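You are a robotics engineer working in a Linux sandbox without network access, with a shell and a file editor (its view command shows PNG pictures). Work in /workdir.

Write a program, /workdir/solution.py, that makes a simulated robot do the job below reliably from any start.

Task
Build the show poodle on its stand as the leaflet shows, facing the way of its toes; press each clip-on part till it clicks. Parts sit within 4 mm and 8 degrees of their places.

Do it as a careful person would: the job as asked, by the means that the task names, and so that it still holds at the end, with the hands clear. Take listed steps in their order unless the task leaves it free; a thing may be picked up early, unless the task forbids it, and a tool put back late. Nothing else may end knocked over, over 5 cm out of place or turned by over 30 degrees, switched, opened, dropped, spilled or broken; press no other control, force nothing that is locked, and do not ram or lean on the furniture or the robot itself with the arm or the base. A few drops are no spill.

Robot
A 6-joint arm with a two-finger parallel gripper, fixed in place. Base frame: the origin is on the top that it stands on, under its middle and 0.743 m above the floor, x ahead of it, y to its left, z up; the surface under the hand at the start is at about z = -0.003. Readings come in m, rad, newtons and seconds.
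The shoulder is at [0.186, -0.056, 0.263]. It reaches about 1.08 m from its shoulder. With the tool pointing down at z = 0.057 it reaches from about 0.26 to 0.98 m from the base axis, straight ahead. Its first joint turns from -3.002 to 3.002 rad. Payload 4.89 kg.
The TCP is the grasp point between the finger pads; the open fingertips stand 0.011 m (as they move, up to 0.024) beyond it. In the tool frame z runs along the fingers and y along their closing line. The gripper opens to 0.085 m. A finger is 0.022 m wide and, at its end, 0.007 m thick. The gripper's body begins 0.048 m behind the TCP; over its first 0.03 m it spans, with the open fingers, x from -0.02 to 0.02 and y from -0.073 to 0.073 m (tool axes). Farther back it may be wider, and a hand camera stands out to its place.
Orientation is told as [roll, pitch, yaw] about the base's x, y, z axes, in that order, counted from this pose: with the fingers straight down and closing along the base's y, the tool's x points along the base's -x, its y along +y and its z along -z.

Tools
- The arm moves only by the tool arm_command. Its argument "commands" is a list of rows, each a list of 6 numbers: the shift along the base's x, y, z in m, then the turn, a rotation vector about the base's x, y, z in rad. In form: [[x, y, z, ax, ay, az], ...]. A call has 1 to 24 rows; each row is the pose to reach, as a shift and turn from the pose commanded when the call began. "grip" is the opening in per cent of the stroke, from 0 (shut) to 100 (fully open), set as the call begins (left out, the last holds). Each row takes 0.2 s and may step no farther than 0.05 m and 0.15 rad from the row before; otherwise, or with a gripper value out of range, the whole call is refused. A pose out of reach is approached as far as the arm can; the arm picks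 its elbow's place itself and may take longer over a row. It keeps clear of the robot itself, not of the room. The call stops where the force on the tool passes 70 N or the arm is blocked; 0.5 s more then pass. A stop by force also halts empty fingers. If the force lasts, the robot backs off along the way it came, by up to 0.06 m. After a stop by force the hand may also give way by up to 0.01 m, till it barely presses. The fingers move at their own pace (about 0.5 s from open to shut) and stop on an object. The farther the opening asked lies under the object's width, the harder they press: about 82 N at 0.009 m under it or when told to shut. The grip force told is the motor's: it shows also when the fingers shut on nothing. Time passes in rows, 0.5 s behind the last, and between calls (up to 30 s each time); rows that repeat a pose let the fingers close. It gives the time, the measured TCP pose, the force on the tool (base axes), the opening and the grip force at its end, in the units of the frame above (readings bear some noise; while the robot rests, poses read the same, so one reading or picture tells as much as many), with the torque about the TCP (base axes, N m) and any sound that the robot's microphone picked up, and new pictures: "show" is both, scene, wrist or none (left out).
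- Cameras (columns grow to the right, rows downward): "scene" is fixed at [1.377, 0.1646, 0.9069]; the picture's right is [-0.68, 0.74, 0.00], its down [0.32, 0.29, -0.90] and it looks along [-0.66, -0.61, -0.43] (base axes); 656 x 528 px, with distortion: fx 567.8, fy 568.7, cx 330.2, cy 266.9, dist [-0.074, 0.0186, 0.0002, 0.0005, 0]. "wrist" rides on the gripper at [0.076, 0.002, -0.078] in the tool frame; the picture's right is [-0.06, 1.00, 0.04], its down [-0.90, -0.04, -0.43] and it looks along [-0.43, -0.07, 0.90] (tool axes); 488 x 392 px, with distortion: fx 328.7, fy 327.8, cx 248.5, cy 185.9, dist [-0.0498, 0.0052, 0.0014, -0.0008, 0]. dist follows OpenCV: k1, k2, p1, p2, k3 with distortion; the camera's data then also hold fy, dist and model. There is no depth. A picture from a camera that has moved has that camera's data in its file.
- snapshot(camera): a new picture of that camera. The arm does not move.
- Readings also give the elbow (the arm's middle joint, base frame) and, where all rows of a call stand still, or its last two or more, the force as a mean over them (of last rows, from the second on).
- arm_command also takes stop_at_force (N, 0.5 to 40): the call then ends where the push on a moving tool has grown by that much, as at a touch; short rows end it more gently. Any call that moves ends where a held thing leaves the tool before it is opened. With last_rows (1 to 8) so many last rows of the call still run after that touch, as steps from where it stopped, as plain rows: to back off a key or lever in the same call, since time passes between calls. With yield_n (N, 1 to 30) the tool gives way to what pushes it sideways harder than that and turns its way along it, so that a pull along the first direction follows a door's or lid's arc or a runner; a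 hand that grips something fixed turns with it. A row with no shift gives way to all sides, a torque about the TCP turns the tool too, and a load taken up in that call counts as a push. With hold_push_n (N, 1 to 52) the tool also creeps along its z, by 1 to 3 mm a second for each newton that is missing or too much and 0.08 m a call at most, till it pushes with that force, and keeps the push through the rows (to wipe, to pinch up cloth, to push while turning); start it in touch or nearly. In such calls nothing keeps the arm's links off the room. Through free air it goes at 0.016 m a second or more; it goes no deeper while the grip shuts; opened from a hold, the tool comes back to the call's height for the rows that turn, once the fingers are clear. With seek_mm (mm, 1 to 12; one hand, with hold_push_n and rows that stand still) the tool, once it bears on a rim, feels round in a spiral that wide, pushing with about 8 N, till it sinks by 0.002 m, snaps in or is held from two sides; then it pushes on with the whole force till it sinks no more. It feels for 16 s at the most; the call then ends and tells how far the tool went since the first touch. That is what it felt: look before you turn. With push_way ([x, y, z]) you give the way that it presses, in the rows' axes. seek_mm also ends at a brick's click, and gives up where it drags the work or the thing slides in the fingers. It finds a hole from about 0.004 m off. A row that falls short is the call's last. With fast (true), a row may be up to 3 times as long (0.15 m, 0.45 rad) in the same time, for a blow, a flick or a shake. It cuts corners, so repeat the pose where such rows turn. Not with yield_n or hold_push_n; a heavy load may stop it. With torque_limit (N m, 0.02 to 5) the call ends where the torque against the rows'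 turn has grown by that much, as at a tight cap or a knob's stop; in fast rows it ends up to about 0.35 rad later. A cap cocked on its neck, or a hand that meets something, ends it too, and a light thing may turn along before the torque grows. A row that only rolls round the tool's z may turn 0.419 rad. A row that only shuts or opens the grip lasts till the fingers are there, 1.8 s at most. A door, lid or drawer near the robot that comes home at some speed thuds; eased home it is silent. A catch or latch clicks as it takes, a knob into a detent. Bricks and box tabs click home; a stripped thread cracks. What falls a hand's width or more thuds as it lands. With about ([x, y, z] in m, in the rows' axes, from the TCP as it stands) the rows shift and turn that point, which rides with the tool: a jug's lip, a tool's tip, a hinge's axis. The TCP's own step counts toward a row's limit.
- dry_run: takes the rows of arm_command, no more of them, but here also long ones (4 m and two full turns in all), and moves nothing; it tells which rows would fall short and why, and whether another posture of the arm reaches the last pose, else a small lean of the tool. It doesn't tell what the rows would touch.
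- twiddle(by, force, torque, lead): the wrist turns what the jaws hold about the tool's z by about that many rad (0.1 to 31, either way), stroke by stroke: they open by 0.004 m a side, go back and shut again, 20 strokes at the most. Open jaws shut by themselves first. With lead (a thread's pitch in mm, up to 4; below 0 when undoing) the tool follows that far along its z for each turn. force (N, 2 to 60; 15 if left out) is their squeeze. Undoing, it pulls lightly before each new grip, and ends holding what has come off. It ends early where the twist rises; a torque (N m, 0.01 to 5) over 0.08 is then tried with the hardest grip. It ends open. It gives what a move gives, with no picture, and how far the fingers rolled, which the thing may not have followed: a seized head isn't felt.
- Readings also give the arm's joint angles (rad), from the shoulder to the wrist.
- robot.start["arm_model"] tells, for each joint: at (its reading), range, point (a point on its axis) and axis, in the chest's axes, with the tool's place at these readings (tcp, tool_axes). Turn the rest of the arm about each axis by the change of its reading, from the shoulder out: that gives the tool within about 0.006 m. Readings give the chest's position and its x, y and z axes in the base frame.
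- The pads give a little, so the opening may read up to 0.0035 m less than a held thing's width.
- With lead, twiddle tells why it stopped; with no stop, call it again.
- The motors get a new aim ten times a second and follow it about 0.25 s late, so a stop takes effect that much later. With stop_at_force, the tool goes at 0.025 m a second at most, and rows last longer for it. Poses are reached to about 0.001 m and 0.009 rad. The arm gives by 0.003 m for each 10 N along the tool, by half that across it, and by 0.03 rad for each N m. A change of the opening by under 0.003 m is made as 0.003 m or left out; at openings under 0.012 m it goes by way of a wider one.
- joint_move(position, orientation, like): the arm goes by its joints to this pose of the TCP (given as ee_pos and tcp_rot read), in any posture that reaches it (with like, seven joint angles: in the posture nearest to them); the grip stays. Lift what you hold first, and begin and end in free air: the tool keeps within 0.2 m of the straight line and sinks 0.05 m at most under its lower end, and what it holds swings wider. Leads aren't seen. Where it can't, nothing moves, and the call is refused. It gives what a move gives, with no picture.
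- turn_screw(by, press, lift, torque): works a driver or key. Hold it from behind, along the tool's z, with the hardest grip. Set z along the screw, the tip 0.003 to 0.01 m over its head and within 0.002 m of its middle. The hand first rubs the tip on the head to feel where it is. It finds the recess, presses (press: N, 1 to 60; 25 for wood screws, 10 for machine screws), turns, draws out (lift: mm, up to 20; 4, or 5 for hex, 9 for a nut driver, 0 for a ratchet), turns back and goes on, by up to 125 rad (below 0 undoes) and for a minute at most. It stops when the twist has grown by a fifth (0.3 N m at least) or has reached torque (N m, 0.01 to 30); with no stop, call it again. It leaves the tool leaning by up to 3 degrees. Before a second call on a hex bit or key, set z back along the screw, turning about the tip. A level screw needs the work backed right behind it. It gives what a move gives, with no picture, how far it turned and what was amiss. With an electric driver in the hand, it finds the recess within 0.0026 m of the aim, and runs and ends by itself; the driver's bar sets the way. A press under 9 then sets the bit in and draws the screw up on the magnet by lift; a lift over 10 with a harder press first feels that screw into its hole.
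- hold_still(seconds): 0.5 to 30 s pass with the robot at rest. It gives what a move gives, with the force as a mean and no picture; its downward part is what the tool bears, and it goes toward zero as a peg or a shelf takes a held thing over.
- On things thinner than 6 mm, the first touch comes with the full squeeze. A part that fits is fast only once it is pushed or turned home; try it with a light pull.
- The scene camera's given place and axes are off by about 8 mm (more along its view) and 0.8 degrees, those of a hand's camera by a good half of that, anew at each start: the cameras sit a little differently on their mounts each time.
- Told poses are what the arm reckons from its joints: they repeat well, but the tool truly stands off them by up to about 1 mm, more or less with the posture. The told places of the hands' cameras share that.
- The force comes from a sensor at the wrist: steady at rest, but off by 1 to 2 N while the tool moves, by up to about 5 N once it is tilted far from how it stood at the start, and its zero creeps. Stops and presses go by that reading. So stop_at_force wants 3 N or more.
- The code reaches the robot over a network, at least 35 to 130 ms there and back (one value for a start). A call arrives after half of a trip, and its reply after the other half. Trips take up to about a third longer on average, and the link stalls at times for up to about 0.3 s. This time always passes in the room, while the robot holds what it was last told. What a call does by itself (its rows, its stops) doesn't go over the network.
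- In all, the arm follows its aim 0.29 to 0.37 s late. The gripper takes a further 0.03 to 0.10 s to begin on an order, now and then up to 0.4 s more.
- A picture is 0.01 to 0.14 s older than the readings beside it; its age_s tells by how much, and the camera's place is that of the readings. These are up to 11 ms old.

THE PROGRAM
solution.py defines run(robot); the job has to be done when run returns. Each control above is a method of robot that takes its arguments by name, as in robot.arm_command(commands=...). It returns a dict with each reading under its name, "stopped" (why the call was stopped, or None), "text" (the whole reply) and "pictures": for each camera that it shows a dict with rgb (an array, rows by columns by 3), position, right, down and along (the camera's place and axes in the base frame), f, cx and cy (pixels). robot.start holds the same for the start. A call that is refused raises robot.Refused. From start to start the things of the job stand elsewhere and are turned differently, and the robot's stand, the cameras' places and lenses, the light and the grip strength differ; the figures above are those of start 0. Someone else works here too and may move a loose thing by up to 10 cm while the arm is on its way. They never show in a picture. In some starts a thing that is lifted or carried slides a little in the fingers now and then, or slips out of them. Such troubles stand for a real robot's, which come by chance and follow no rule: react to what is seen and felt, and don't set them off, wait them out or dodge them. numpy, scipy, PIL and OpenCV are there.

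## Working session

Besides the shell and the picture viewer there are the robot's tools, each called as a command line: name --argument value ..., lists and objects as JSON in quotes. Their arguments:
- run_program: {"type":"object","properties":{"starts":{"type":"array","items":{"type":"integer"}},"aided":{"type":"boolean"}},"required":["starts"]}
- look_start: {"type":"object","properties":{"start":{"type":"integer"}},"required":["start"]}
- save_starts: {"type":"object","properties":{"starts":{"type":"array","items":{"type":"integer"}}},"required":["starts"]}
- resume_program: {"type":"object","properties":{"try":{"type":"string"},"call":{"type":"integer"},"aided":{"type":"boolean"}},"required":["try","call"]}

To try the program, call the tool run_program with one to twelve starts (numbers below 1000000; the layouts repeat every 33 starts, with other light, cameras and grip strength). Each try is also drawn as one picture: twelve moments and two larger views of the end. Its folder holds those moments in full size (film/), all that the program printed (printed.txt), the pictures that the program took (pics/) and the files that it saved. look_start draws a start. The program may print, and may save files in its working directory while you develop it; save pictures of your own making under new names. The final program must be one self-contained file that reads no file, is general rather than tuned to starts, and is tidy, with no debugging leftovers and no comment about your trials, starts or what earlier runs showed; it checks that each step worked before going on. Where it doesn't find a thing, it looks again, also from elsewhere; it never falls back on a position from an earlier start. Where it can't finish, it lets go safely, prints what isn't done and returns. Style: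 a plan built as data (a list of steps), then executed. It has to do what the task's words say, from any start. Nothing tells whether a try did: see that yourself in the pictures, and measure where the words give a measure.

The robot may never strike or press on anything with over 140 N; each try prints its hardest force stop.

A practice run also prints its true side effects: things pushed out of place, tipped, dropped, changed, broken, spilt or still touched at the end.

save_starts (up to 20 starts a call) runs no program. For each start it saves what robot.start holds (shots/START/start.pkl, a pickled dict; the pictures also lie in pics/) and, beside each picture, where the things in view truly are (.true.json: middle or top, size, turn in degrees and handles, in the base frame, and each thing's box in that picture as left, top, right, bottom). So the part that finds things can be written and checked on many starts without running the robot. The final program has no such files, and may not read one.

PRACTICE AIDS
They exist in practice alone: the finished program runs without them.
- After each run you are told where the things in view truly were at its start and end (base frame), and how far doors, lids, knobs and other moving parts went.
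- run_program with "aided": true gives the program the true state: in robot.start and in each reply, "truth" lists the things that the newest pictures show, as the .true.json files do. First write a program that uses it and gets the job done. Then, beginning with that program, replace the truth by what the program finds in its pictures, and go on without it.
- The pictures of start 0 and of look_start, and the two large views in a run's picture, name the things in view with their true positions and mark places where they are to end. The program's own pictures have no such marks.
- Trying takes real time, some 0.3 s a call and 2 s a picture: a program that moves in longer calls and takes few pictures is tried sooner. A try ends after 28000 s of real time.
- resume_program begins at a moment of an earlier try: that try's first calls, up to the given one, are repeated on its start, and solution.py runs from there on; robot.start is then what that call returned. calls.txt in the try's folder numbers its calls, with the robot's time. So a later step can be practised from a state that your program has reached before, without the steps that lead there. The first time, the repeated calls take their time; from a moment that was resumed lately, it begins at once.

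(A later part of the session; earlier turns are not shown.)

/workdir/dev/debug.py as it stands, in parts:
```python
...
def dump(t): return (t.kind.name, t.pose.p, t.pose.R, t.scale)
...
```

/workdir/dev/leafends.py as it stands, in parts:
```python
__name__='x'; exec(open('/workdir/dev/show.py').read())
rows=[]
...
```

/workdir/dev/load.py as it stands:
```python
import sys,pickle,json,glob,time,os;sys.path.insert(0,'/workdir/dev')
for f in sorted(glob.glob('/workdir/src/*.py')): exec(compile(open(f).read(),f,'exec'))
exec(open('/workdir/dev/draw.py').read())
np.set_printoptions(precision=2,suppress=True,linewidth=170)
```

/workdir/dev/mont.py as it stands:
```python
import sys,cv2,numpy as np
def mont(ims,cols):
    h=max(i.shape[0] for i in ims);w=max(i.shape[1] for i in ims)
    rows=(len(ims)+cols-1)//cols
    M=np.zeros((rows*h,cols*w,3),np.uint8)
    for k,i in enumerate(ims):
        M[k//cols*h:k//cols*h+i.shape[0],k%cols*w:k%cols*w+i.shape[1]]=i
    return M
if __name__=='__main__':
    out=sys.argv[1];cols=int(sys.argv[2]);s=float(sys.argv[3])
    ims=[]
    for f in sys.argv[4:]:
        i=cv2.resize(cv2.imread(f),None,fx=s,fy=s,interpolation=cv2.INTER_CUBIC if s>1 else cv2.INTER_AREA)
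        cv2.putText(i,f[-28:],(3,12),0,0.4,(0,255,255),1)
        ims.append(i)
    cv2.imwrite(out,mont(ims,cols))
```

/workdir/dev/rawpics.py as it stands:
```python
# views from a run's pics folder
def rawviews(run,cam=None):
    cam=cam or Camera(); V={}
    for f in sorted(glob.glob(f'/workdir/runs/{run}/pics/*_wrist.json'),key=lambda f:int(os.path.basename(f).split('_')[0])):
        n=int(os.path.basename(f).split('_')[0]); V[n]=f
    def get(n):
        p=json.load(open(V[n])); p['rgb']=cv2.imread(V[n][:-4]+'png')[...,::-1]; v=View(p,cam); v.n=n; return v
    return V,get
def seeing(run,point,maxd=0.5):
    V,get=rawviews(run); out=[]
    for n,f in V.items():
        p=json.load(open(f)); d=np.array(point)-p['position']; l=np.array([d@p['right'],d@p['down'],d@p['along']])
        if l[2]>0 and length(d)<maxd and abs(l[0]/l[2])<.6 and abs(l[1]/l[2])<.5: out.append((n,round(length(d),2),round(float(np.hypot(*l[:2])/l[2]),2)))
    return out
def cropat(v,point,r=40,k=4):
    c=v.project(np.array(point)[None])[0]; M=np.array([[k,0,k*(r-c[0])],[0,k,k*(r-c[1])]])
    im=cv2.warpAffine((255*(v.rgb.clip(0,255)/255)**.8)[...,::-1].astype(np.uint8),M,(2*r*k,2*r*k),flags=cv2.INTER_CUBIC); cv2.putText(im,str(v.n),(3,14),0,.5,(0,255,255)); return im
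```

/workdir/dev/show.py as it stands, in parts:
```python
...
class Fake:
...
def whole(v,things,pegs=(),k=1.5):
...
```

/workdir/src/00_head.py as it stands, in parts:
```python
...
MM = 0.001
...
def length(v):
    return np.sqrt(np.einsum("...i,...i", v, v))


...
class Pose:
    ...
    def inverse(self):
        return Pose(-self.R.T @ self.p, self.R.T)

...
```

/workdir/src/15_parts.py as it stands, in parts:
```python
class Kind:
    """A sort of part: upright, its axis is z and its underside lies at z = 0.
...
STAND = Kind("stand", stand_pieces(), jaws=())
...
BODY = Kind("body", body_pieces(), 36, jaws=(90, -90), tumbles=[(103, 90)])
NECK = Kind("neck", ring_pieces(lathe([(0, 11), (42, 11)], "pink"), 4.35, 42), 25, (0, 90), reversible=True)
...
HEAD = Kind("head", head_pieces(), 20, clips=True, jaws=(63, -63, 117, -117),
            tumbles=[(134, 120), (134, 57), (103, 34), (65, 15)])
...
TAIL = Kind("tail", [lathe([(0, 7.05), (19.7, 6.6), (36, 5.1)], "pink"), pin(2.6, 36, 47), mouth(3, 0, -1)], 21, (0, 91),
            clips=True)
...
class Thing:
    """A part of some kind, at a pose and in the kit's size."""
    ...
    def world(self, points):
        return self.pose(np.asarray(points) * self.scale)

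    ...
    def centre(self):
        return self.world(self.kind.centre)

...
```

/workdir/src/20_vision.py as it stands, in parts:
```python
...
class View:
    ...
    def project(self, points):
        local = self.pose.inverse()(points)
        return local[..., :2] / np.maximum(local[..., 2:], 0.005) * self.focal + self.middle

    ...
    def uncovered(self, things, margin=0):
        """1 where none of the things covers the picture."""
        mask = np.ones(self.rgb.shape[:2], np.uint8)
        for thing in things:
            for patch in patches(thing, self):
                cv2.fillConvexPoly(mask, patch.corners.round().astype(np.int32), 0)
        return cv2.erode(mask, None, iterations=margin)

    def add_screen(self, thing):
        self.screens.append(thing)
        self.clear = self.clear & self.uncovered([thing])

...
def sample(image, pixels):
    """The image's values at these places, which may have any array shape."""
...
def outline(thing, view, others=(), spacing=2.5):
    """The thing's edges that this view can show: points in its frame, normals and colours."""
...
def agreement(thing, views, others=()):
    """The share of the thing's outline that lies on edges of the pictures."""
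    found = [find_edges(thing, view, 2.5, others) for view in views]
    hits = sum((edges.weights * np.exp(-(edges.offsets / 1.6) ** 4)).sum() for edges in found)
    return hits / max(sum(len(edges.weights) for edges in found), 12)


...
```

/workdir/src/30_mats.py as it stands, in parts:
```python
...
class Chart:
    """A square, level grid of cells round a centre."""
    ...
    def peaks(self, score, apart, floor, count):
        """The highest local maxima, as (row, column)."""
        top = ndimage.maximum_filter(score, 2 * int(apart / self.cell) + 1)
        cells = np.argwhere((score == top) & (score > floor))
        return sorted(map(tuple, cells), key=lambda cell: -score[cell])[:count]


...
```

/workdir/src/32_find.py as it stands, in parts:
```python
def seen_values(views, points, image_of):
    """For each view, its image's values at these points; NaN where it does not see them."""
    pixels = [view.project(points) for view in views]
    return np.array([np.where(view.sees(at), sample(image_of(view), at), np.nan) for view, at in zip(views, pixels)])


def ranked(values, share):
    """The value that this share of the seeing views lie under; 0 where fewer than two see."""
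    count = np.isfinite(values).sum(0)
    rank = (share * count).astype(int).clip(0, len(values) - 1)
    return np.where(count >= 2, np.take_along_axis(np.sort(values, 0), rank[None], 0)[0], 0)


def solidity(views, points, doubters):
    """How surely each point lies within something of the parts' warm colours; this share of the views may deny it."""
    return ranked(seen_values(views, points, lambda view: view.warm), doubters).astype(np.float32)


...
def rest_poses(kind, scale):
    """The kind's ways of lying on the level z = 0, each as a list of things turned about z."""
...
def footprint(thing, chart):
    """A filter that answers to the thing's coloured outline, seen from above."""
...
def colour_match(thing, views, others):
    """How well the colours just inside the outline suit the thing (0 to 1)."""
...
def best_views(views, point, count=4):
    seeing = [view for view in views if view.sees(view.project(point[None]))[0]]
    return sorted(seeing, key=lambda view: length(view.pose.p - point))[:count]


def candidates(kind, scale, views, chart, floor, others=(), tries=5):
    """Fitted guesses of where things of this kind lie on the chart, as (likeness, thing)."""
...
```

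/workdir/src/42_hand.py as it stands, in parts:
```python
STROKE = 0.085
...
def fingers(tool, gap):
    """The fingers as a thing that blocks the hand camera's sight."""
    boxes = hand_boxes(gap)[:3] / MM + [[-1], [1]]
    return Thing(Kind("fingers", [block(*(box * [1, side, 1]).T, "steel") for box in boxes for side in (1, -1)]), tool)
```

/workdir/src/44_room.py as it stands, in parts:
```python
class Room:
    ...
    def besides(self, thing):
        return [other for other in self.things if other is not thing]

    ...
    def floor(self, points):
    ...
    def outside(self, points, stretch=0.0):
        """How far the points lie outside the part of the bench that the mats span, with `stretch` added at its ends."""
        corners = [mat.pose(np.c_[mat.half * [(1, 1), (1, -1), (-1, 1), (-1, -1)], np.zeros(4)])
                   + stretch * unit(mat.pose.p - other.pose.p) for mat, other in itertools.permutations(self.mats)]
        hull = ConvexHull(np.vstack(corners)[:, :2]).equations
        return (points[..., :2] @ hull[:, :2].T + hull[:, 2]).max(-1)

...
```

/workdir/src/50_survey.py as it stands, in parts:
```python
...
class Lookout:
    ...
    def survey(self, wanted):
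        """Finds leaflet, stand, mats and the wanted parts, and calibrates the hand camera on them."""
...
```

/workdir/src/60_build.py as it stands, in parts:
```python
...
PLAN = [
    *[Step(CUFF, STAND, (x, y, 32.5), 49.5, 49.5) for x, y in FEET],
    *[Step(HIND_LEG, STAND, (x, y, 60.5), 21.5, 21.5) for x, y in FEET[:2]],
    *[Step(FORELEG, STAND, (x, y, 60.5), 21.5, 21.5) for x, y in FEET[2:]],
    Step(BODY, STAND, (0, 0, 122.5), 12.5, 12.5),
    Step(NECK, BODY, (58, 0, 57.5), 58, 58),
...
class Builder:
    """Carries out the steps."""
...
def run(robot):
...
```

```bash
cd /workdir && cat >> dev/rawpics.py <<'E'
def replay(run):
    "builder after a survey replayed from the run's pictures"
    st=pickle.load(open(f'/workdir/shots/{run.split("start")[1]}/start.pkl','rb')); b=Builder(Fake(st)); V,get0=rawviews(run,b.arm.camera); it=iter([n for n in V if n>1])
    def get(n,gap=STROKE):
        v=get0(n); v.tool=v.told@b.arm.mount.inverse(); v.add_screen(fingers(v.tool,gap))
        if b.room.leaflet: v.add_screen(b.room.leaflet)
        return v
    b.lookout.from_above=lambda *a: [get(next(it))]
    b.arm.look=lambda t,d,c,*a,**k: [get(next(it)) for _ in range(c)]
    b.arm.rise=lambda *a: None
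    b.lookout.survey([s.kind for s in PLAN])
    return b,V,get
E
cat > /tmp/b.py <<'E'
__name__='x'; exec(open('/workdir/dev/show.py').read()); exec(open('/workdir/dev/rawpics.py').read())
from mont import mont
b,V,get=replay('046_start3020'); r=b.room
print(r.scale,r.bench,b.arm.camera.white)
for t in r.loose: print(t.kind.name,t.centre*1e3,t.axis)
P=np.array((0.454,-0.304,0.009))
def stats(t,views):
    colours=[]
    for view in views:
        points, normals, names = outline(t, view, ())
        chosen = np.isin(names, ("pink", "yellow", "red"))
        colours.append(sample(view.planes, view.project(t.world(points[chosen])) - 2 * normals[chosen]))
    light, warm, yellow = np.vstack(colours).T
    return np.percentile(warm/(light+10),[10,50,90]), np.median(yellow) / max(np.median(warm), 1)
for ns in ([1270,1273,1278],[1287,1291,1295],[1308,1312,1315]):
    vs=[get(n) for n in ns]; ch=Chart(P,.07,1.5*MM)
    for s,t in candidates(TAIL,r.scale,vs,ch,r.floor(ch.points(0.)),(),2)[:2]: print(ns,round(s,2),agreement(t,vs),colour_match(t,vs,()),stats(t,vs),t.centre*1e3,t.axis)
E
python3 /tmp/b.py
```

```text
0.9617233280418936 -0.004598809393895335 [1.   1.03 0.96]
topknot [ 568.88 -341.4     8.65] [0.02 0.02 1.  ]
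mane ring [ 587.07 -246.04    5.94] [0.01 0.01 1.  ]
ankle cuff [ 255.69 -885.17   17.02] [-0.01  0.02  1.  ]
pompom [ 445.08 -177.2    15.01] [ 0.   -0.01  1.  ]
ear [ 333.17 -194.36   21.08] [-0.   -0.04  1.  ]
ankle cuff [ 317.58 -730.28   17.22] [0.   0.01 1.  ]
ankle cuff [ 223.71 -826.01   16.84] [-0.  0.  1.]
ankle cuff [ 302.71 -773.69   17.08] [0.   0.01 1.  ]
foreleg [ 115.27 -746.23    4.81] [0.52 0.85 0.06]
ear [ 274.21 -384.3     6.46] [ 0.99 -0.03  0.14]
foreleg [ 185.11 -852.59   39.3 ] [-0.    0.01  1.  ]
neck [ 315.65 -240.72   22.43] [ 0.   -0.01  1.  ]
hind leg [  75.09 -825.6     8.87] [-0.89 -0.44  0.14]
head [ 400.53 -256.18   27.86] [ 0.   -0.01  1.  ]
collar [ 349.58 -157.51    7.95] [-0.    0.01  1.  ]
body [ 374.26 -918.1    56.12] [ 0.   -0.07  1.  ]
hind leg [ 174.42 -889.85   39.14] [0.   0.01 1.  ]
[1270, 1273, 1278] 0.97 0.9776935915393238 0.9938650306748467 (array([0.11, 0.15, 0.24]), np.float32(0.027321728)) [ 457.82 -296.96    9.71] [ 0.37  0.93 -0.03]
[1270, 1273, 1278] 0.9 0.903224695010659 0.9938650306748467 (array([0.11, 0.15, 0.24]), np.float32(0.02757738)) [ 457.5  -297.7     9.75] [ 0.37  0.93 -0.02]
[1287, 1291, 1295] 0.95 0.9591110141197986 0.9887640449438202 (array([0.07, 0.11, 0.22]), np.float32(-0.0155825075)) [ 454.51 -303.69    9.  ] [ 0.41  0.91 -0.05]
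[1287, 1291, 1295] 0.93 0.927706408008512 1.0 (array([0.07, 0.12, 0.21]), np.float32(0.0029394412)) [ 453.94 -304.94    9.28] [ 0.41  0.91 -0.01]
[1308, 1312, 1315] 0.99 0.9995804484185827 0.9894736842105263 (array([0.08, 0.14, 0.21]), np.float32(-0.004818706)) [ 454.3  -304.11    9.47] [ 0.41  0.91 -0.02]
[1308, 1312, 1315] 0.99 0.9993200905578499 0.9893617021276596 (array([0.08, 0.14, 0.21]), np.float32(-0.0020708102)) [ 454.25 -304.3     9.51] [ 0.41  0.91 -0.02]
```

```bash
cd /workdir && cat src/30_mats.py | head -60; cat >> /tmp/b.py <<'E'
for ns in ([1287,1291,1295],[1308,1312,1315]):
    vs=[get(n) for n in ns]; ch=Chart(P,.28,2*MM)
    print([(round(s,2),(t.centre*1e3).round()) for s,t in candidates(TAIL,r.scale,vs,ch,r.floor(ch.points(0.)),(),6)[:3]])
    ims=[]
    for things in rest_poses(TAIL,r.scale):
        main=TAIL.pieces[0]; floor=r.floor(ch.points(0.))
        solid=solidity(vs,ch.points(floor+things[0].world(main.centre)[2]),.22)
        scores = np.array([cv2.filter2D(solid, -1, footprint(thing, ch), borderType=cv2.BORDER_CONSTANT) for thing in things]).max(0)
        print([(round(float(scores[c]),2),(ch.xy[c]*1e3).round()) for c in ch.peaks(scores,.008,.3,12)])
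        ims.append(cv2.cvtColor(cv2.resize((solid*255).astype(np.uint8),None,fx=2,fy=2),8))
cv2.imwrite('/tmp/m.png',mont(ims+[whole(vs[0],[],k=1.15),cv2.cvtColor((vs[0].warm*255).astype(np.uint8),8)],2))
E
python3 /tmp/b.py | tail -6
```

```text
# --------------------------------------------------------------------------- finding things

class Chart:
    """A square, level grid of cells round a centre."""

    def __init__(self, centre, radius, cell):
        self.cell = cell
        line = np.arange(-radius, radius, cell)
        self.xy = np.dstack(np.meshgrid(line + centre[0], line + centre[1]))

    def points(self, height):
        return np.dstack([self.xy, np.broadcast_to(height, self.xy.shape[:2])])

    def disc(self, radius):
        size = 2 * int(round(radius / self.cell)) + 1
        return cv2.getStructuringElement(cv2.MORPH_ELLIPSE, (size, size))

    def shadow(self, thing):
        """The cells round the origin that a thing covers."""
        cells = np.round(thing.cloud[:, :2] / self.cell).astype(int)
        half = np.abs(cells).max()
        mask = np.zeros((2 * half + 1,) * 2, np.uint8)
        mask[cells[:, 1] + half, cells[:, 0] + half] = 1
        return mask

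    def mean(self, values, kernel):
        return cv2.filter2D(values.astype(np.float32), -1, kernel / kernel.sum(), borderType=cv2.BORDER_CONSTANT)

    def peaks(self, score, apart, floor, count):
        """The highest local maxima, as (row, column)."""
        top = ndimage.maximum_filter(score, 2 * int(apart / self.cell) + 1)
        cells = np.argwhere((score == top) & (score > floor))
        return sorted(map(tuple, cells), key=lambda cell: -score[cell])[:count]


def spot_mats(views):
    """The rough middles of the two green mats, or None."""
    chart = Chart((0, 0), 1.3, 0.01)
    points = chart.points(0.0)
    score = np.zeros(points.shape[:2], np.float32)
    inner, ring = chart.disc(0.12), chart.disc(0.24) - np.pad(chart.disc(0.19), 5)
    for view in views:
        pixels = view.project(points)
        seen = view.holds(pixels)
        colour = np.log(sample(cv2.GaussianBlur(view.rgb, (0, 0), 1), pixels) + 8)
        light = colour.mean(2)
        near = seen & (length(chart.xy) < 0.9)
        if near.sum() < 500:
            continue
        colour -= np.median(colour[near & (light >= np.percentile(light[near], 85))], axis=0)
        red, green, blue = np.moveaxis(colour, 2, 0)
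        felt = seen & (green - red > 0.11) & (green - blue > -0.04) & (green < -0.15) & (blue > red)
        bench = seen & (colour.mean(2) > -0.4) & ~felt
        merit = (chart.mean(felt, inner) - chart.mean(felt, ring)) * np.minimum(chart.mean(bench, ring) / 0.35, 1)
        score = np.maximum(score, cv2.GaussianBlur(merit, (0, 0), 3))
    score[(length(chart.xy) < 0.25) | (length(chart.xy) > 1.05)] = 0
    pairs = [pair for pair in itertools.combinations(chart.peaks(score, 0.15, 0.2, 5), 2)
             if 0.45 < length(chart.xy[pair[0]] - chart.xy[pair[1]]) < 0.8]
    if not pairs:
        return None
[(np.float64(0.36), array([ 704., -581.,   18.])), (np.float64(0.34), array([ 392., -526.,   36.])), (np.float64(0.3), array([ 400., -527.,   19.]))]
[(0.75, array([ 454., -184.])), (0.74, array([ 408., -528.])), (0.72, array([ 700., -578.])), (0.7, array([726., -32.])), (0.69, array([ 406., -504.])), (0.66, array([ 392., -528.])), (0.66, array([702., -32.])), (0.65, array([ 594., -562.])), (0.64, array([ 606., -420.])), (0.63, array([ 686., -382.])), (0.63, array([ 614., -394.])), (0.62, array([ 652., -230.]))]
[(0.81, array([ 412., -528.])), (0.81, array([ 400., -530.])), (0.77, array([710., -32.])), (0.77, array([720., -32.])), (0.74, array([ 386., -504.])), (0.72, array([ 398., -502.])), (0.69, array([ 690., -578.])), (0.69, array([ 700., -578.])), (0.69, array([ 704., -562.])), (0.69, array([726., -48.])), (0.68, array([ 450., -190.])), (0.67, array([ 458., -176.]))]
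[(np.float64(0.49), array([688., -85.,  -0.])), (np.float64(0.47), array([ 382., -502.,   16.])), (np.float64(0.45), array([ 674., -141.,   -1.]))]
[(0.8, array([682., -86.])), (0.76, array([ 668., -148.])), (0.75, array([ 416., -522.])), (0.75, array([ 680., -100.])), (0.72, array([ 452., -176.])), (0.68, array([ 392., -488.])), (0.67, array([ 380., -502.])), (0.62, array([ 652., -306.])), (0.59, array([ 646., -346.])), (0.58, array([ 620., -362.])), (0.57, array([ 636., -274.])), (0.55, array([ 656., -276.]))]
[(0.88, array([688., -84.])), (0.81, array([ 676., -140.])), (0.81, array([ 680., -128.])), (0.73, array([ 384., -502.])), (0.72, array([ 402., -522.])), (0.7, array([ 412., -528.])), (0.67, array([ 444., -178.])), (0.67, array([ 632., -324.])), (0.66, array([ 458., -186.])), (0.65, array([ 656., -280.])), (0.65, array([ 460., -176.])), (0.65, array([ 646., -278.]))]
```

View /tmp/m.png

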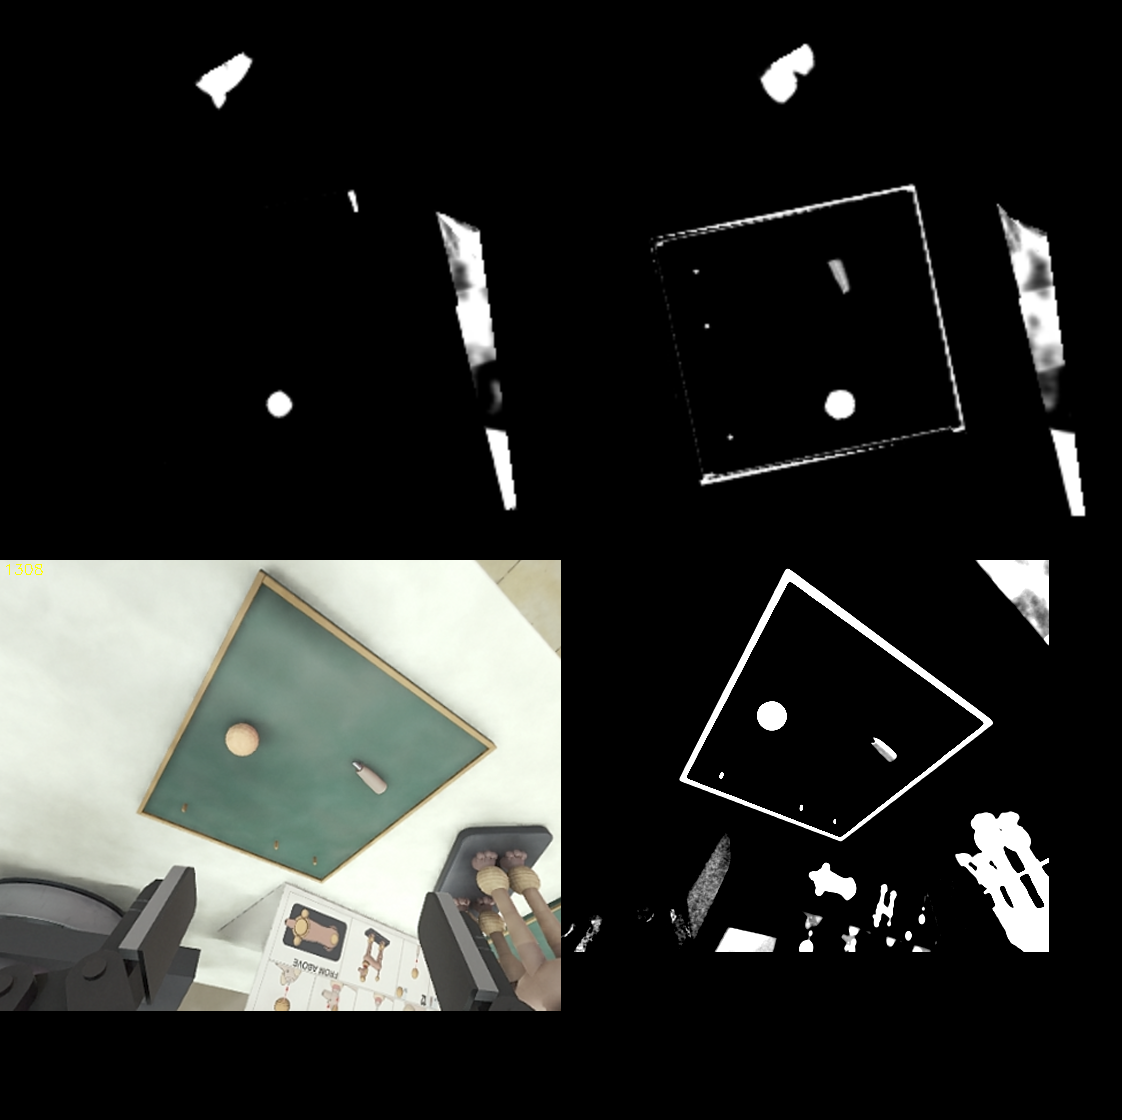

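```bash
cd /workdir && cat > /tmp/c.py <<'E'
__name__='x'; exec(open('/workdir/dev/show.py').read()); exec(open('/workdir/dev/rawpics.py').read())
from mont import mont
b,V,get=replay('046_start3022'); r=b.room
print(r.scale,r.bench,b.arm.camera.white)
print([t.kind.name for t in r.loose])
ns=list(V); print(ns[:16],ns[-60:])
cv2.imwrite('/tmp/m.png',mont([whole(get(n),r.things,k=1.3) for n in ns[2:6]],2))
E
python3 /tmp/c.py | tail -6
```

```text
0.9386971741535276 -0.007163629404017949 [1.03 0.97 0.99]
['pompom', 'topknot', 'ankle cuff', 'ankle cuff', 'neck', 'ear', 'ankle cuff', 'collar', 'mane ring', 'head', 'ankle cuff', 'ear', 'hind leg', 'foreleg', 'body']
[0, 1, 7, 10, 15, 19, 24, 28, 31, 35, 38, 42, 45, 49, 53, 56] [1188, 1192, 1195, 1198, 1202, 1205, 1208, 1212, 1217, 1220, 1224, 1227, 1228, 1229, 1230, 1231, 1232, 1235, 1239, 1242, 1245, 1249, 1253, 1256, 1259, 1262, 1265, 1268, 1271, 1274, 1277, 1282, 1286, 1289, 1292, 1295, 1298, 1301, 1304, 1307, 1310, 1314, 1317, 1321, 1325, 1328, 1332, 1335, 1338, 1345, 1349, 1354, 1358, 1361, 1364, 1368, 1371, 1374, 1378, 1392]
```

View /tmp/m.png

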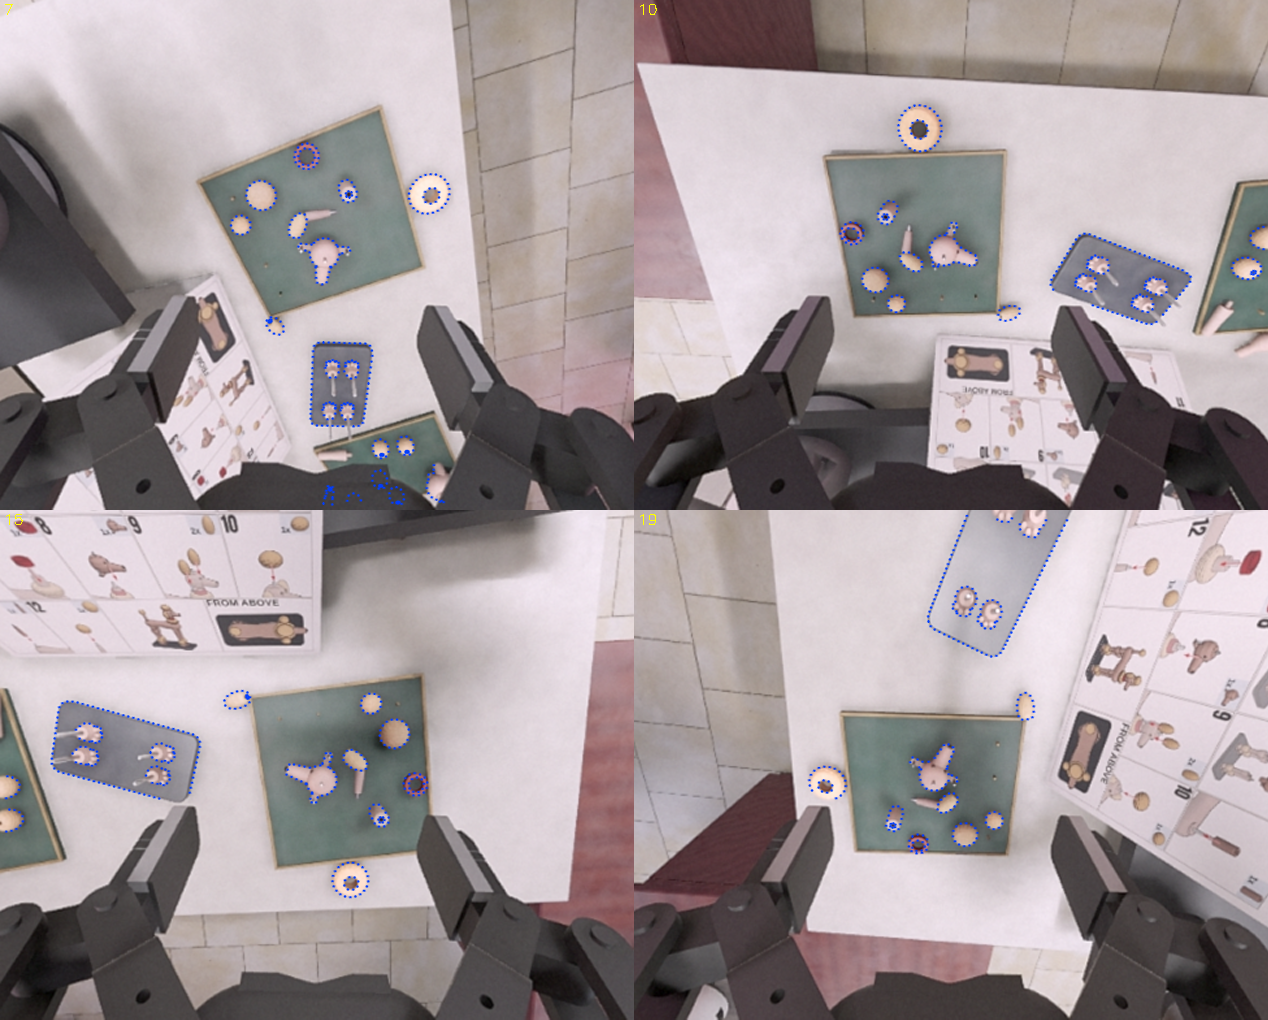

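save_starts --starts '[3003,3004,3005,3006,3007,3008,3009,3010,3011,3012,3013,3014,3015,3016,3018,3019,3021,3024,3026]'

```text
shots/3003: start.pkl, pics/000_scene.true.json, pics/000_wrist.true.json
shots/3004: start.pkl, pics/000_scene.true.json, pics/000_wrist.true.json
shots/3005: start.pkl, pics/000_scene.true.json, pics/000_wrist.true.json
shots/3006: start.pkl, pics/000_scene.true.json, pics/000_wrist.true.json
shots/3007: start.pkl, pics/000_scene.true.json, pics/000_wrist.true.json
shots/3008: start.pkl, pics/000_scene.true.json, pics/000_wrist.true.json
shots/3009: start.pkl, pics/000_scene.true.json, pics/000_wrist.true.json
shots/3010: start.pkl, pics/000_scene.true.json, pics/000_wrist.true.json
shots/3011: start.pkl, pics/000_scene.true.json, pics/000_wrist.true.json
shots/3012: start.pkl, pics/000_scene.true.json, pics/000_wrist.true.json
shots/3013: start.pkl, pics/000_scene.true.json, pics/000_wrist.true.json
shots/3014: start.pkl, pics/000_scene.true.json, pics/000_wrist.true.json
shots/3015: start.pkl, pics/000_scene.true.json, pics/000_wrist.true.json
shots/3016: start.pkl, pics/000_scene.true.json, pics/000_wrist.true.json
shots/3018: start.pkl, pics/000_scene.true.json, pics/000_wrist.true.json
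shots/3019: start.pkl, pics/000_scene.true.json, pics/000_wrist.true.json
shots/3021: start.pkl, pics/000_scene.true.json, pics/000_wrist.true.json
shots/3024: start.pkl, pics/000_scene.true.json, pics/000_wrist.true.json
shots/3026: start.pkl, pics/000_scene.true.json, pics/000_wrist.true.json
```

```bash
cd /workdir && df -h . | tail -1; for d in runs/*; do n=$(ls $d/pics 2>/dev/null | wc -l); echo -n "$(basename $d):$n:$([ -f $d/log.pkl ] && echo L)$([ -f $d/state0.pkl ] && echo S) "; done
```

```text
/dev/vda        252G   18G   64G  23% /
004_start0:14:L 005_start0:82:L 006_start0:72:L 007_start2:34:L 007_start25:34:L 007_start28:34:L 007_start4:34:L 007_start7:38:L 007_start9:34:L 008_start0:150:LS 009_start0:196:LS 009_start1:54:LS 010_start0:138:L 011_start0:270:L 012_start0:164:L 013_start0:120:L 014_start0:98:L 015_start0:138:L 016_start0:68:L 017_start0:90:L 018_start1:374:LS 018_start2:326:LS 018_start4:182:S 018_start7:368:LS 019_start1:508:LS 019_start2:68:L 019_start25:48:L 019_start28:480:LS 019_start29:490:LS 019_start3:494:LS 019_start32:172:LS 019_start4:596:LS 019_start7:534:LS 019_start9:28:L 020_start1:116:L 021_start2:410:LS 021_start25:492:LS 021_start3:446:LS 021_start32:312:LS 021_start4:404:LS 021_start5:438:LS 021_start6:670:LS 021_start7:326:LS 021_start8:490:LS 021_start9:420:LS 022_start7:6: 023_start10:38:LS 023_start11:38:LS 023_start12:38:LS 023_start14:38:LS 023_start15:38:LS 023_start16:38:LS 023_start17:38:LS 023_start18:38:LS 023_start19:38:LS 024_start20:38:LS 024_start21:38:LS 024_start22:38:LS 024_start23:38:LS 024_start24:38:LS 024_start26:38:LS 024_start27:38:LS 024_start30:48:LS 024_start31:38:LS 025_start25:2: 026_start8:2: 027_start20:4: 028_start4:64:L 029_start10:504:LS 029_start11:450:LS 029_start12:502:LS 029_start14:476:LS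 029_start15:468:LS 029_start16:508:LS 029_start17:420:LS 029_start18:430:LS 029_start19:466:LS 029_start21:418:LS 029_start22:492:LS 029_start23:504:LS 031_start2:410:LS 031_start20:398:LS 031_start24:438:LS 031_start25:520:LS 031_start26:486:LS 031_start27:520:LS 031_start3:544:LS 031_start30:258:LS 031_start32:438:LS 031_start4:474:LS 031_start6:458:LS 031_start7:484:LS 033_start30:258:L 034_start30:54:L 035_start1004:246:LS 035_start1015:440:LS 035_start1018:492:LS 035_start1019:288:LS 035_start1020:434:LS 035_start1021:534:LS 035_start990:444:LS 035_start991:490:LS 035_start995:496:LS 035_start998:430:LS 035_start999:434:LS 037_start1000:412:LS 037_start1010:394:LS 037_start1022:458:LS 037_start1028:472:LS 037_start1037:462:LS 037_start1052:496:LS 037_start992:424:LS 037_start996:472:LS 038_start3003:492: 038_start3004:524: 038_start3005:456: 038_start3006:484: 038_start3007:470: 038_start3008:428: 038_start3009:482: 038_start3010:182: 038_start3011:420: 038_start3012:440: 038_start3013:484: 038_start3014:470: 039_start3010:90:LS 044_start1010:6: 045_start3010:12: 046_start3015:468: 046_start3016:480: 046_start3017:306: 046_start3018:440: 046_start3019:462: 046_start3020:578: 046_start3021:490: 046_start3022:590: 046_start3023:186: 046_start3024:430: 046_start3025:474: 046_start3026:496: x1:0: x30:0: 
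```

```bash
cd /workdir && python3 - <<'E'
import re
s=open('dev/rawpics.py').read()
s=s.replace("""st=pickle.load(open(f'/workdir/shots/{run.split("start")[1]}/start.pkl','rb')); b""","st=startof(run); b")
s+='''
def startof(run):
    f=f'/workdir/runs/{run}/state0.pkl'
    return pickle.load(open(f,'rb'))['start'] if os.path.exists(f) else pickle.load(open(f'/workdir/shots/{run.split("start")[1]}/start.pkl','rb'))
def allruns():
    R={}
    for d in sorted(glob.glob('/workdir/runs/0*')):
        n=os.path.basename(d); k=int(n.split('start')[1])
        if n>'019' and len(glob.glob(d+'/pics/*.png'))>16 and (os.path.exists(d+'/state0.pkl') or not os.path.exists(d+'/log.pkl')) and os.path.exists(d+'/pics/001_wrist.png'): R[k]=n
    return [R[k] for k in sorted(R)]
'''
open('dev/rawpics.py','w').write(s)
E
cat > dev/bench_colour.py <<'E'
__name__='x'; exec(open('/workdir/dev/show.py').read()); exec(open('/workdir/dev/rawpics.py').read())
cv2.setNumThreads(1)
import collections
out={}
for run in allruns()[int(sys.argv[1])::2]:
    t0=time.time()
    try: b,V,get=replay(run)
    except Exception as e: print(run,'ERR',repr(e),flush=True); continue
    r=b.room; ns=[n for n in V if n>1][:16]; vs=[get(n) for n in ns]
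    miss=collections.Counter(s.kind.name for s in PLAN)-collections.Counter(t.kind.name for t in r.loose)
    def w(things,q=(20,50)):
        x=[v.warmth[(cv2.erode(1-v.uncovered([t]),None)&v.uncovered(r.besides(t),1)&v.clear)>0] for t in things for v in best_views(vs,t.centre)]
        return np.percentile(np.concatenate(x),q) if x else None
    st=r.built[0]; paws=Thing(Kind('p',[p for p in STAND.pieces if p.colour=='pink']),st.pose,st.scale)
    pw=np.percentile(np.concatenate([v.warmth[(cv2.erode(1-v.uncovered([paws]),None)&v.clear)>0] for v in vs[11:]]),(20,50))
    ch=Chart(st.centre,.4,4*MM); P=ch.points(r.bench); on=(r.floor(P)==r.bench)&(r.outside(P)<0.02)
    W=ranked(seen_values(vs,P,lambda v:v.warmth),.22); felt=np.median(W[(r.floor(P)>r.bench)&(length(ch.xy-st.centre[:2])>.13)])
    print(run,'%.0fs'%(time.time()-t0),'paw',pw,'pink',w([t for t in r.loose if t.kind in(BODY,HEAD,NECK)]),'tail',w([t for t in r.loose if t.kind is TAIL]),'yel',w([t for t in r.loose if t.kind.soft]),'bench',np.percentile(W[on],(10,50,90)),'felt %.2f'%felt,dict(miss) or '',flush=True)
    out[run]=[(t.kind.name,t.centre,t.axis) for t in r.loose]
pickle.dump(out,open(f'/tmp/bench{sys.argv[2]}_{sys.argv[1]}.pkl','wb'))
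E
export OMP_NUM_THREADS=1 OPENBLAS_NUM_THREADS=1
(python3 dev/bench_colour.py 0 a > /tmp/bc0.txt 2>&1 & python3 dev/bench_colour.py 1 a > /tmp/bc1.txt 2>&1; wait); cat /tmp/bc?.txt | sed 's/_start/ /' | sort -k2 -n | cut -d' ' -f2-
```

```text
Still running in the background as job /tmp/bash_jobs.1000/3b6c6d643fca (pid 15951).
```

```bash
cat /tmp/bash_jobs.1000/3b6c6d643fca/rc; wc -l /tmp/bc?.txt; ps aux | grep bench_colour | head -3
```

```text
  13 /tmp/bc0.txt
  13 /tmp/bc1.txt
  26 total
agent    15979  0.0  0.0   4320  2632 ?        S    05:50   0:00 grep bench_colourcat: /tmp/bash_jobs.1000/3b6c6d643fca/rc: No such file or directory
```

```bash
cd /workdir && cat > /tmp/d.py <<'E'
import sys,glob,os,cv2; sys.path.insert(0,'/workdir/dev')
from mont import mont
run,a,b,step=sys.argv[1],*map(int,sys.argv[2:5])
fs=sorted(glob.glob(f'/workdir/runs/{run}/pics/*_wrist.png'),key=lambda f:int(os.path.basename(f).split('_')[0]))
fs=[f for f in fs if a<=int(os.path.basename(f).split('_')[0])<=b][::step]
ims=[]
for f in fs[:36]:
    i=cv2.resize(cv2.imread(f),None,fx=.5,fy=.5,interpolation=cv2.INTER_AREA); cv2.putText(i,os.path.basename(f).split('_')[0],(3,14),0,.5,(0,255,255)); ims.append(i)
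print(len(fs)); cv2.imwrite('/tmp/m.png',mont(ims,6))
E
cp /tmp/d.py dev/sheet.py; ls runs/046_start3023/pics | grep png | cut -d_ -f1 | sort -n | tr '\n' ' '; python3 dev/sheet.py 046_start3023 330 2000 1; awk '{print $4}' runs/046_start3023/calls.txt | sort | uniq -c; tail -3 runs/046_start3023/calls.txt
```

```text
000 000 001 006 009 014 018 023 027 030 033 037 040 044 048 051 055 059 062 066 070 075 081 085 089 108 112 116 121 126 135 138 142 159 162 166 169 174 182 186 188 202 206 211 214 218 225 229 233 247 252 255 258 263 269 274 282 287 291 299 303 307 330 333 336 339 344 350 354 363 367 371 380 383 391 396 400 407 410 413 437 440 445 450 454 461 471 475 479 482 492 498 506 31
    296 arm_command
    912 dry_run
     91 snapshot
1297 1685.6 s arm_command
1298 1687.4 s arm_command
1299 1690.2 s arm_command
```

View /tmp/m.png

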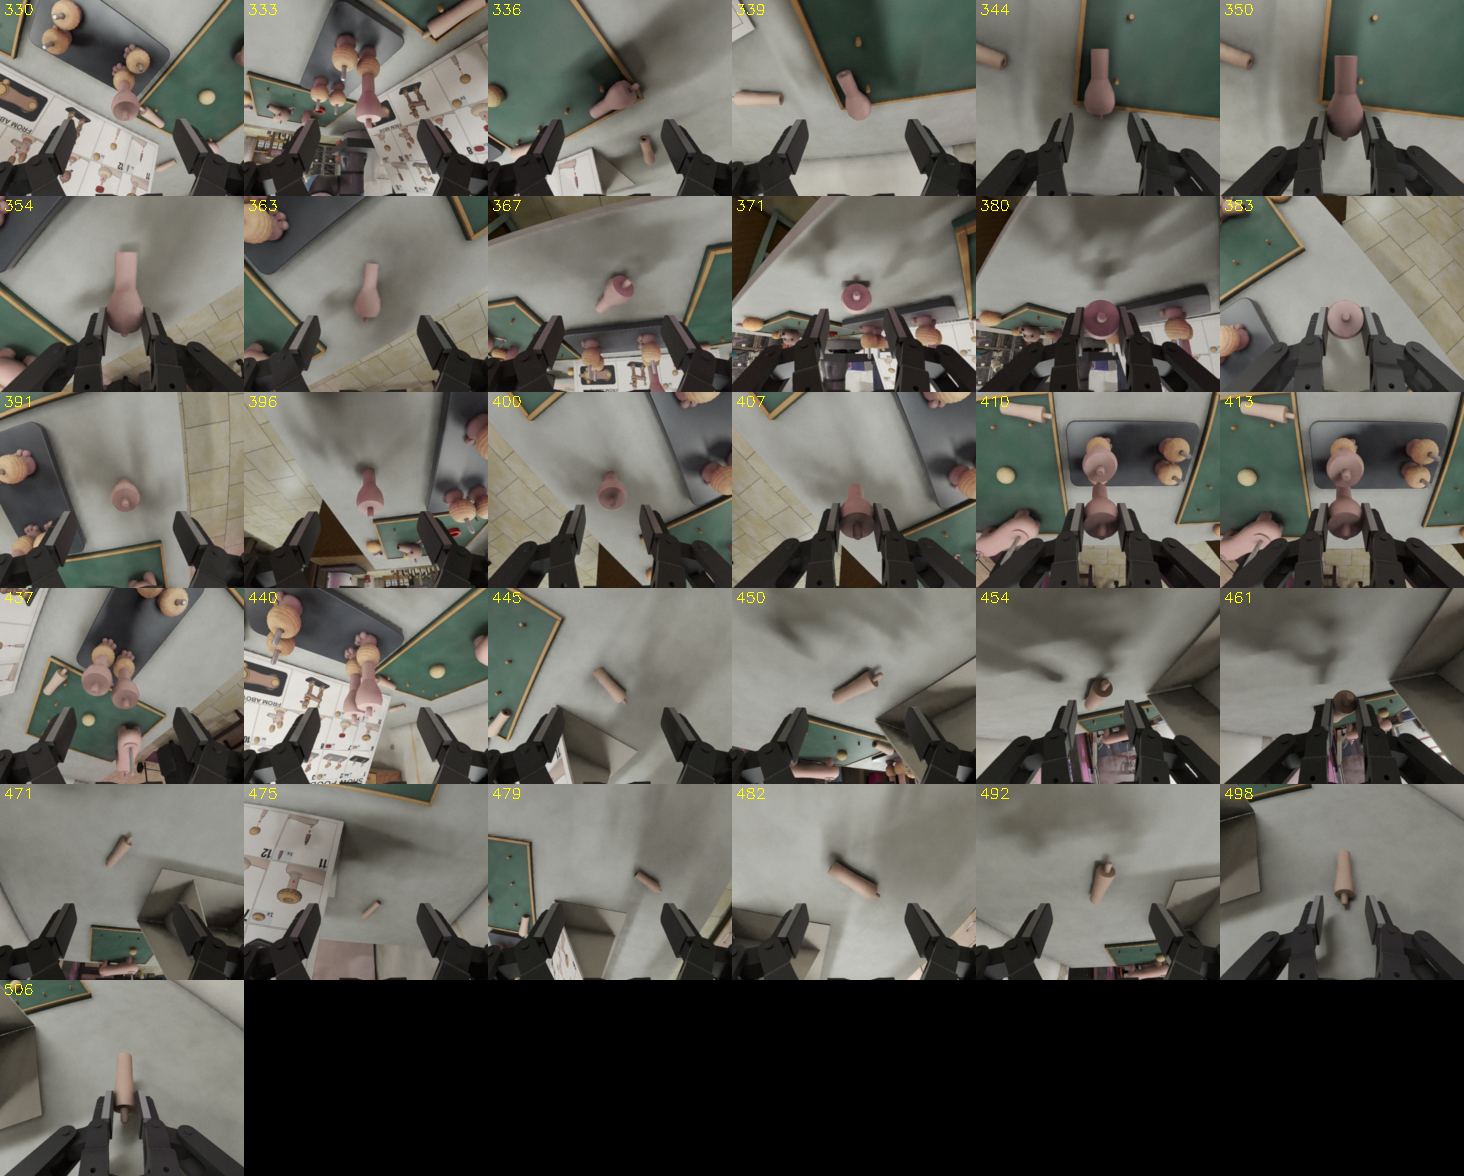

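```bash
cd /workdir && ls runs/046_start3017/pics | grep png | cut -d_ -f1 | sort -n | tr '\n' ' '; python3 dev/sheet.py 046_start3017 400 2000 1; awk '{print $4}' runs/046_start3017/calls.txt | sort | uniq -c; sed -n '500,520p' runs/046_start3023/calls.txt; cat runs/046_start3023/pics/506_wrist.json; cat src/40_kin.py
```

```text
000 000 001 005 006 009 010 015 016 019 023 028 031 036 040 043 047 050 054 057 061 065 070 073 077 081 086 091 096 101 105 121 126 131 135 140 145 150 154 172 176 179 183 187 196 200 202 216 220 223 226 230 238 242 246 263 267 271 276 280 284 288 294 297 307 311 315 321 325 334 337 341 347 350 352 367 371 376 380 385 388 392 402 406 411 416 422 430 434 438 443 448 456 460 464 471 474 478 494 497 500 505 509 517 520 524 542 545 548 552 555 559 568 572 577 587 590 596 606 609 613 626 629 632 635 639 642 645 649 653 657 660 664 668 672 675 679 683 687 690 694 698 702 705 709 713 717 720 724 727 732 735 739 71
    404 arm_command
    129 dry_run
    151 snapshot
500 755.8 s dry_run
501 759.2 s dry_run
502 759.3 s dry_run
503 759.5 s dry_run
504 763.4 s dry_run
505 763.6 s dry_run
506 763.7 s dry_run
507 767.3 s dry_run
508 767.4 s dry_run
509 767.6 s dry_run
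510 771.1 s dry_run
511 771.3 s dry_run
512 771.4 s dry_run
513 775.2 s dry_run
514 775.4 s dry_run
515 775.6 s dry_run
516 777.5 s dry_run
517 777.6 s dry_run
518 777.8 s dry_run
519 779.3 s dry_run
520 779.5 s dry_run
{"position": [-0.2253, -0.765, 0.1642], "right": [-0.5704, -0.8214, 0.0014], "down": [-0.6978, 0.4836, -0.5283], "along": [0.4333, -0.3024, -0.8491], "f": 276.9, "cx": 242.6, "cy": 198.4, "fy": 276.2, "dist": [-0.0711, -0.0033, -0.0022, 0.0013, 0], "model": "radial", "age_s": 0.072}# ----------------------------------------------------------------------------------- the arm

class Linkage:
    """The arm's geometry, in the posture with the elbow up and the wrist outward."""

    UPPER, FORE, SIDE, WRIST, TOOL = 0.425, 0.392, 0.134, 0.100, 0.242
    GIRTH = 0.153  # the wrist stays this far from the shoulder and its column

    def __init__(self, start):
        model = start["arm_model"]
        self.base = np.add(start["chest position"], model["point"][0])
        self.limits = np.delete(np.array(model["range"], float), 2, 0)
        self.limits[2, 0] = 0.19
        self.limits[4] = 0.24, np.pi - 0.24

    def joints(self, pose, margin=0.06):
        """The joint angles that give this tool pose and stay `margin` within their limits, or None."""
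        x, _, z = pose.R.T
        centre = pose.p - self.TOOL * z - self.base
        if length(centre[:2]) < self.SIDE + 0.02:
            return None
        pan = bearing(centre) - np.arcsin(self.SIDE / length(centre[:2]))
        out, side = heading(pan), heading(pan + np.pi / 2)
        pitch = np.arctan2(z @ out, z[2]) % (2 * np.pi) - np.pi / 2
        link = np.sin(pitch) * out + np.cos(pitch) * EZ
        far, high = (centre - self.WRIST * link) @ out, centre[2] - self.WRIST * link[2]
        cosine = (far ** 2 + high ** 2 - self.UPPER ** 2 - self.FORE ** 2) / (2 * self.UPPER * self.FORE)
        if abs(cosine) >= 1 or np.hypot(far, max(high, 0)) < self.GIRTH + 0.3 * margin:
            return None
        elbow = np.arccos(cosine)
        lift = np.arctan2(far, high) - np.arctan2(self.FORE * np.sin(elbow), self.UPPER + self.FORE * cosine)
        angles = np.array([pan, lift, elbow, lift + elbow + np.pi / 2 - pitch, np.arccos(np.clip(z @ side, -1, 1)),
                           np.arctan2(pose.R[:, 1] @ link, -x @ link)])
        return angles if np.minimum(angles - self.limits[:, 0], self.limits[:, 1] - angles).min() > margin else None

    def chain(self, angles):
        """The tool pose at these angles, and the links as capsules: (one end, the other end, radius)."""
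        pan, lift, elbow, bend, cant, roll = angles
        out, side = heading(pan), heading(pan + np.pi / 2)
        pitch = lift + elbow + np.pi / 2 - bend
        upper, fore, link, drop = (np.sin(a) * out + np.cos(a) * EZ for a in (lift, lift + elbow, pitch, pitch + np.pi / 2))
        knee = self.base + self.UPPER * upper
        wrist = knee + self.FORE * fore
        corner, hinge = wrist + self.SIDE * side, knee + 0.138 * side
        centre = corner + self.WRIST * link
        z = np.sin(cant) * drop + np.cos(cant) * side
        x = -np.cos(roll) * link - np.sin(roll) * np.cross(z, link)
        links = [(self.base + 0.138 * side, hinge, 0.055), (knee, wrist, 0.055),
                 (hinge - 0.025 * side, hinge + 0.025 * side, 0.077), (wrist, wrist, 0.068),
                 (wrist, corner, 0.048), (corner, centre, 0.048), (centre, centre + 0.11 * z, 0.048)]
        return Pose(centre + self.TOOL * z, np.c_[x, np.cross(z, x), z]), links

    def sweep(self, first, last):
        """Tool poses from one set of joint angles to another."""
        count = int(np.ceil(max(np.abs((last - first) * [22, 20, 14, 8, 8, 7.5]).max(), 1)))
        return [self.chain(first + (last - first) * (k + 1) / count)[0] for k in range(count)]


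def rows_through(start, poses, step, spin=0.14):
    """Poses from `start` through `poses`, at most `step` and `spin` apart."""
    path = []
    for pose in poses:
        count = int(np.ceil(max(length(pose.p - start.p) / step, length(rotvec_of(pose.R @ start.R.T)) / spin, 1)))
        path += [start.towards(pose, (k + 1) / count) for k in range(count)]
        start = pose
    return path


def as_commands(start, poses):
    """Rows for these poses; their turns count on past half a circle."""
    rows, before = [], np.zeros(3)
    for pose in poses:
        short = rotvec_of(pose.R @ start.R.T)
        before = min(short, short - 2 * np.pi * unit(short), key=lambda rotvec: length(rotvec - before))
        rows.append(np.r_[pose.p - start.p, before].tolist())
    return rows
```

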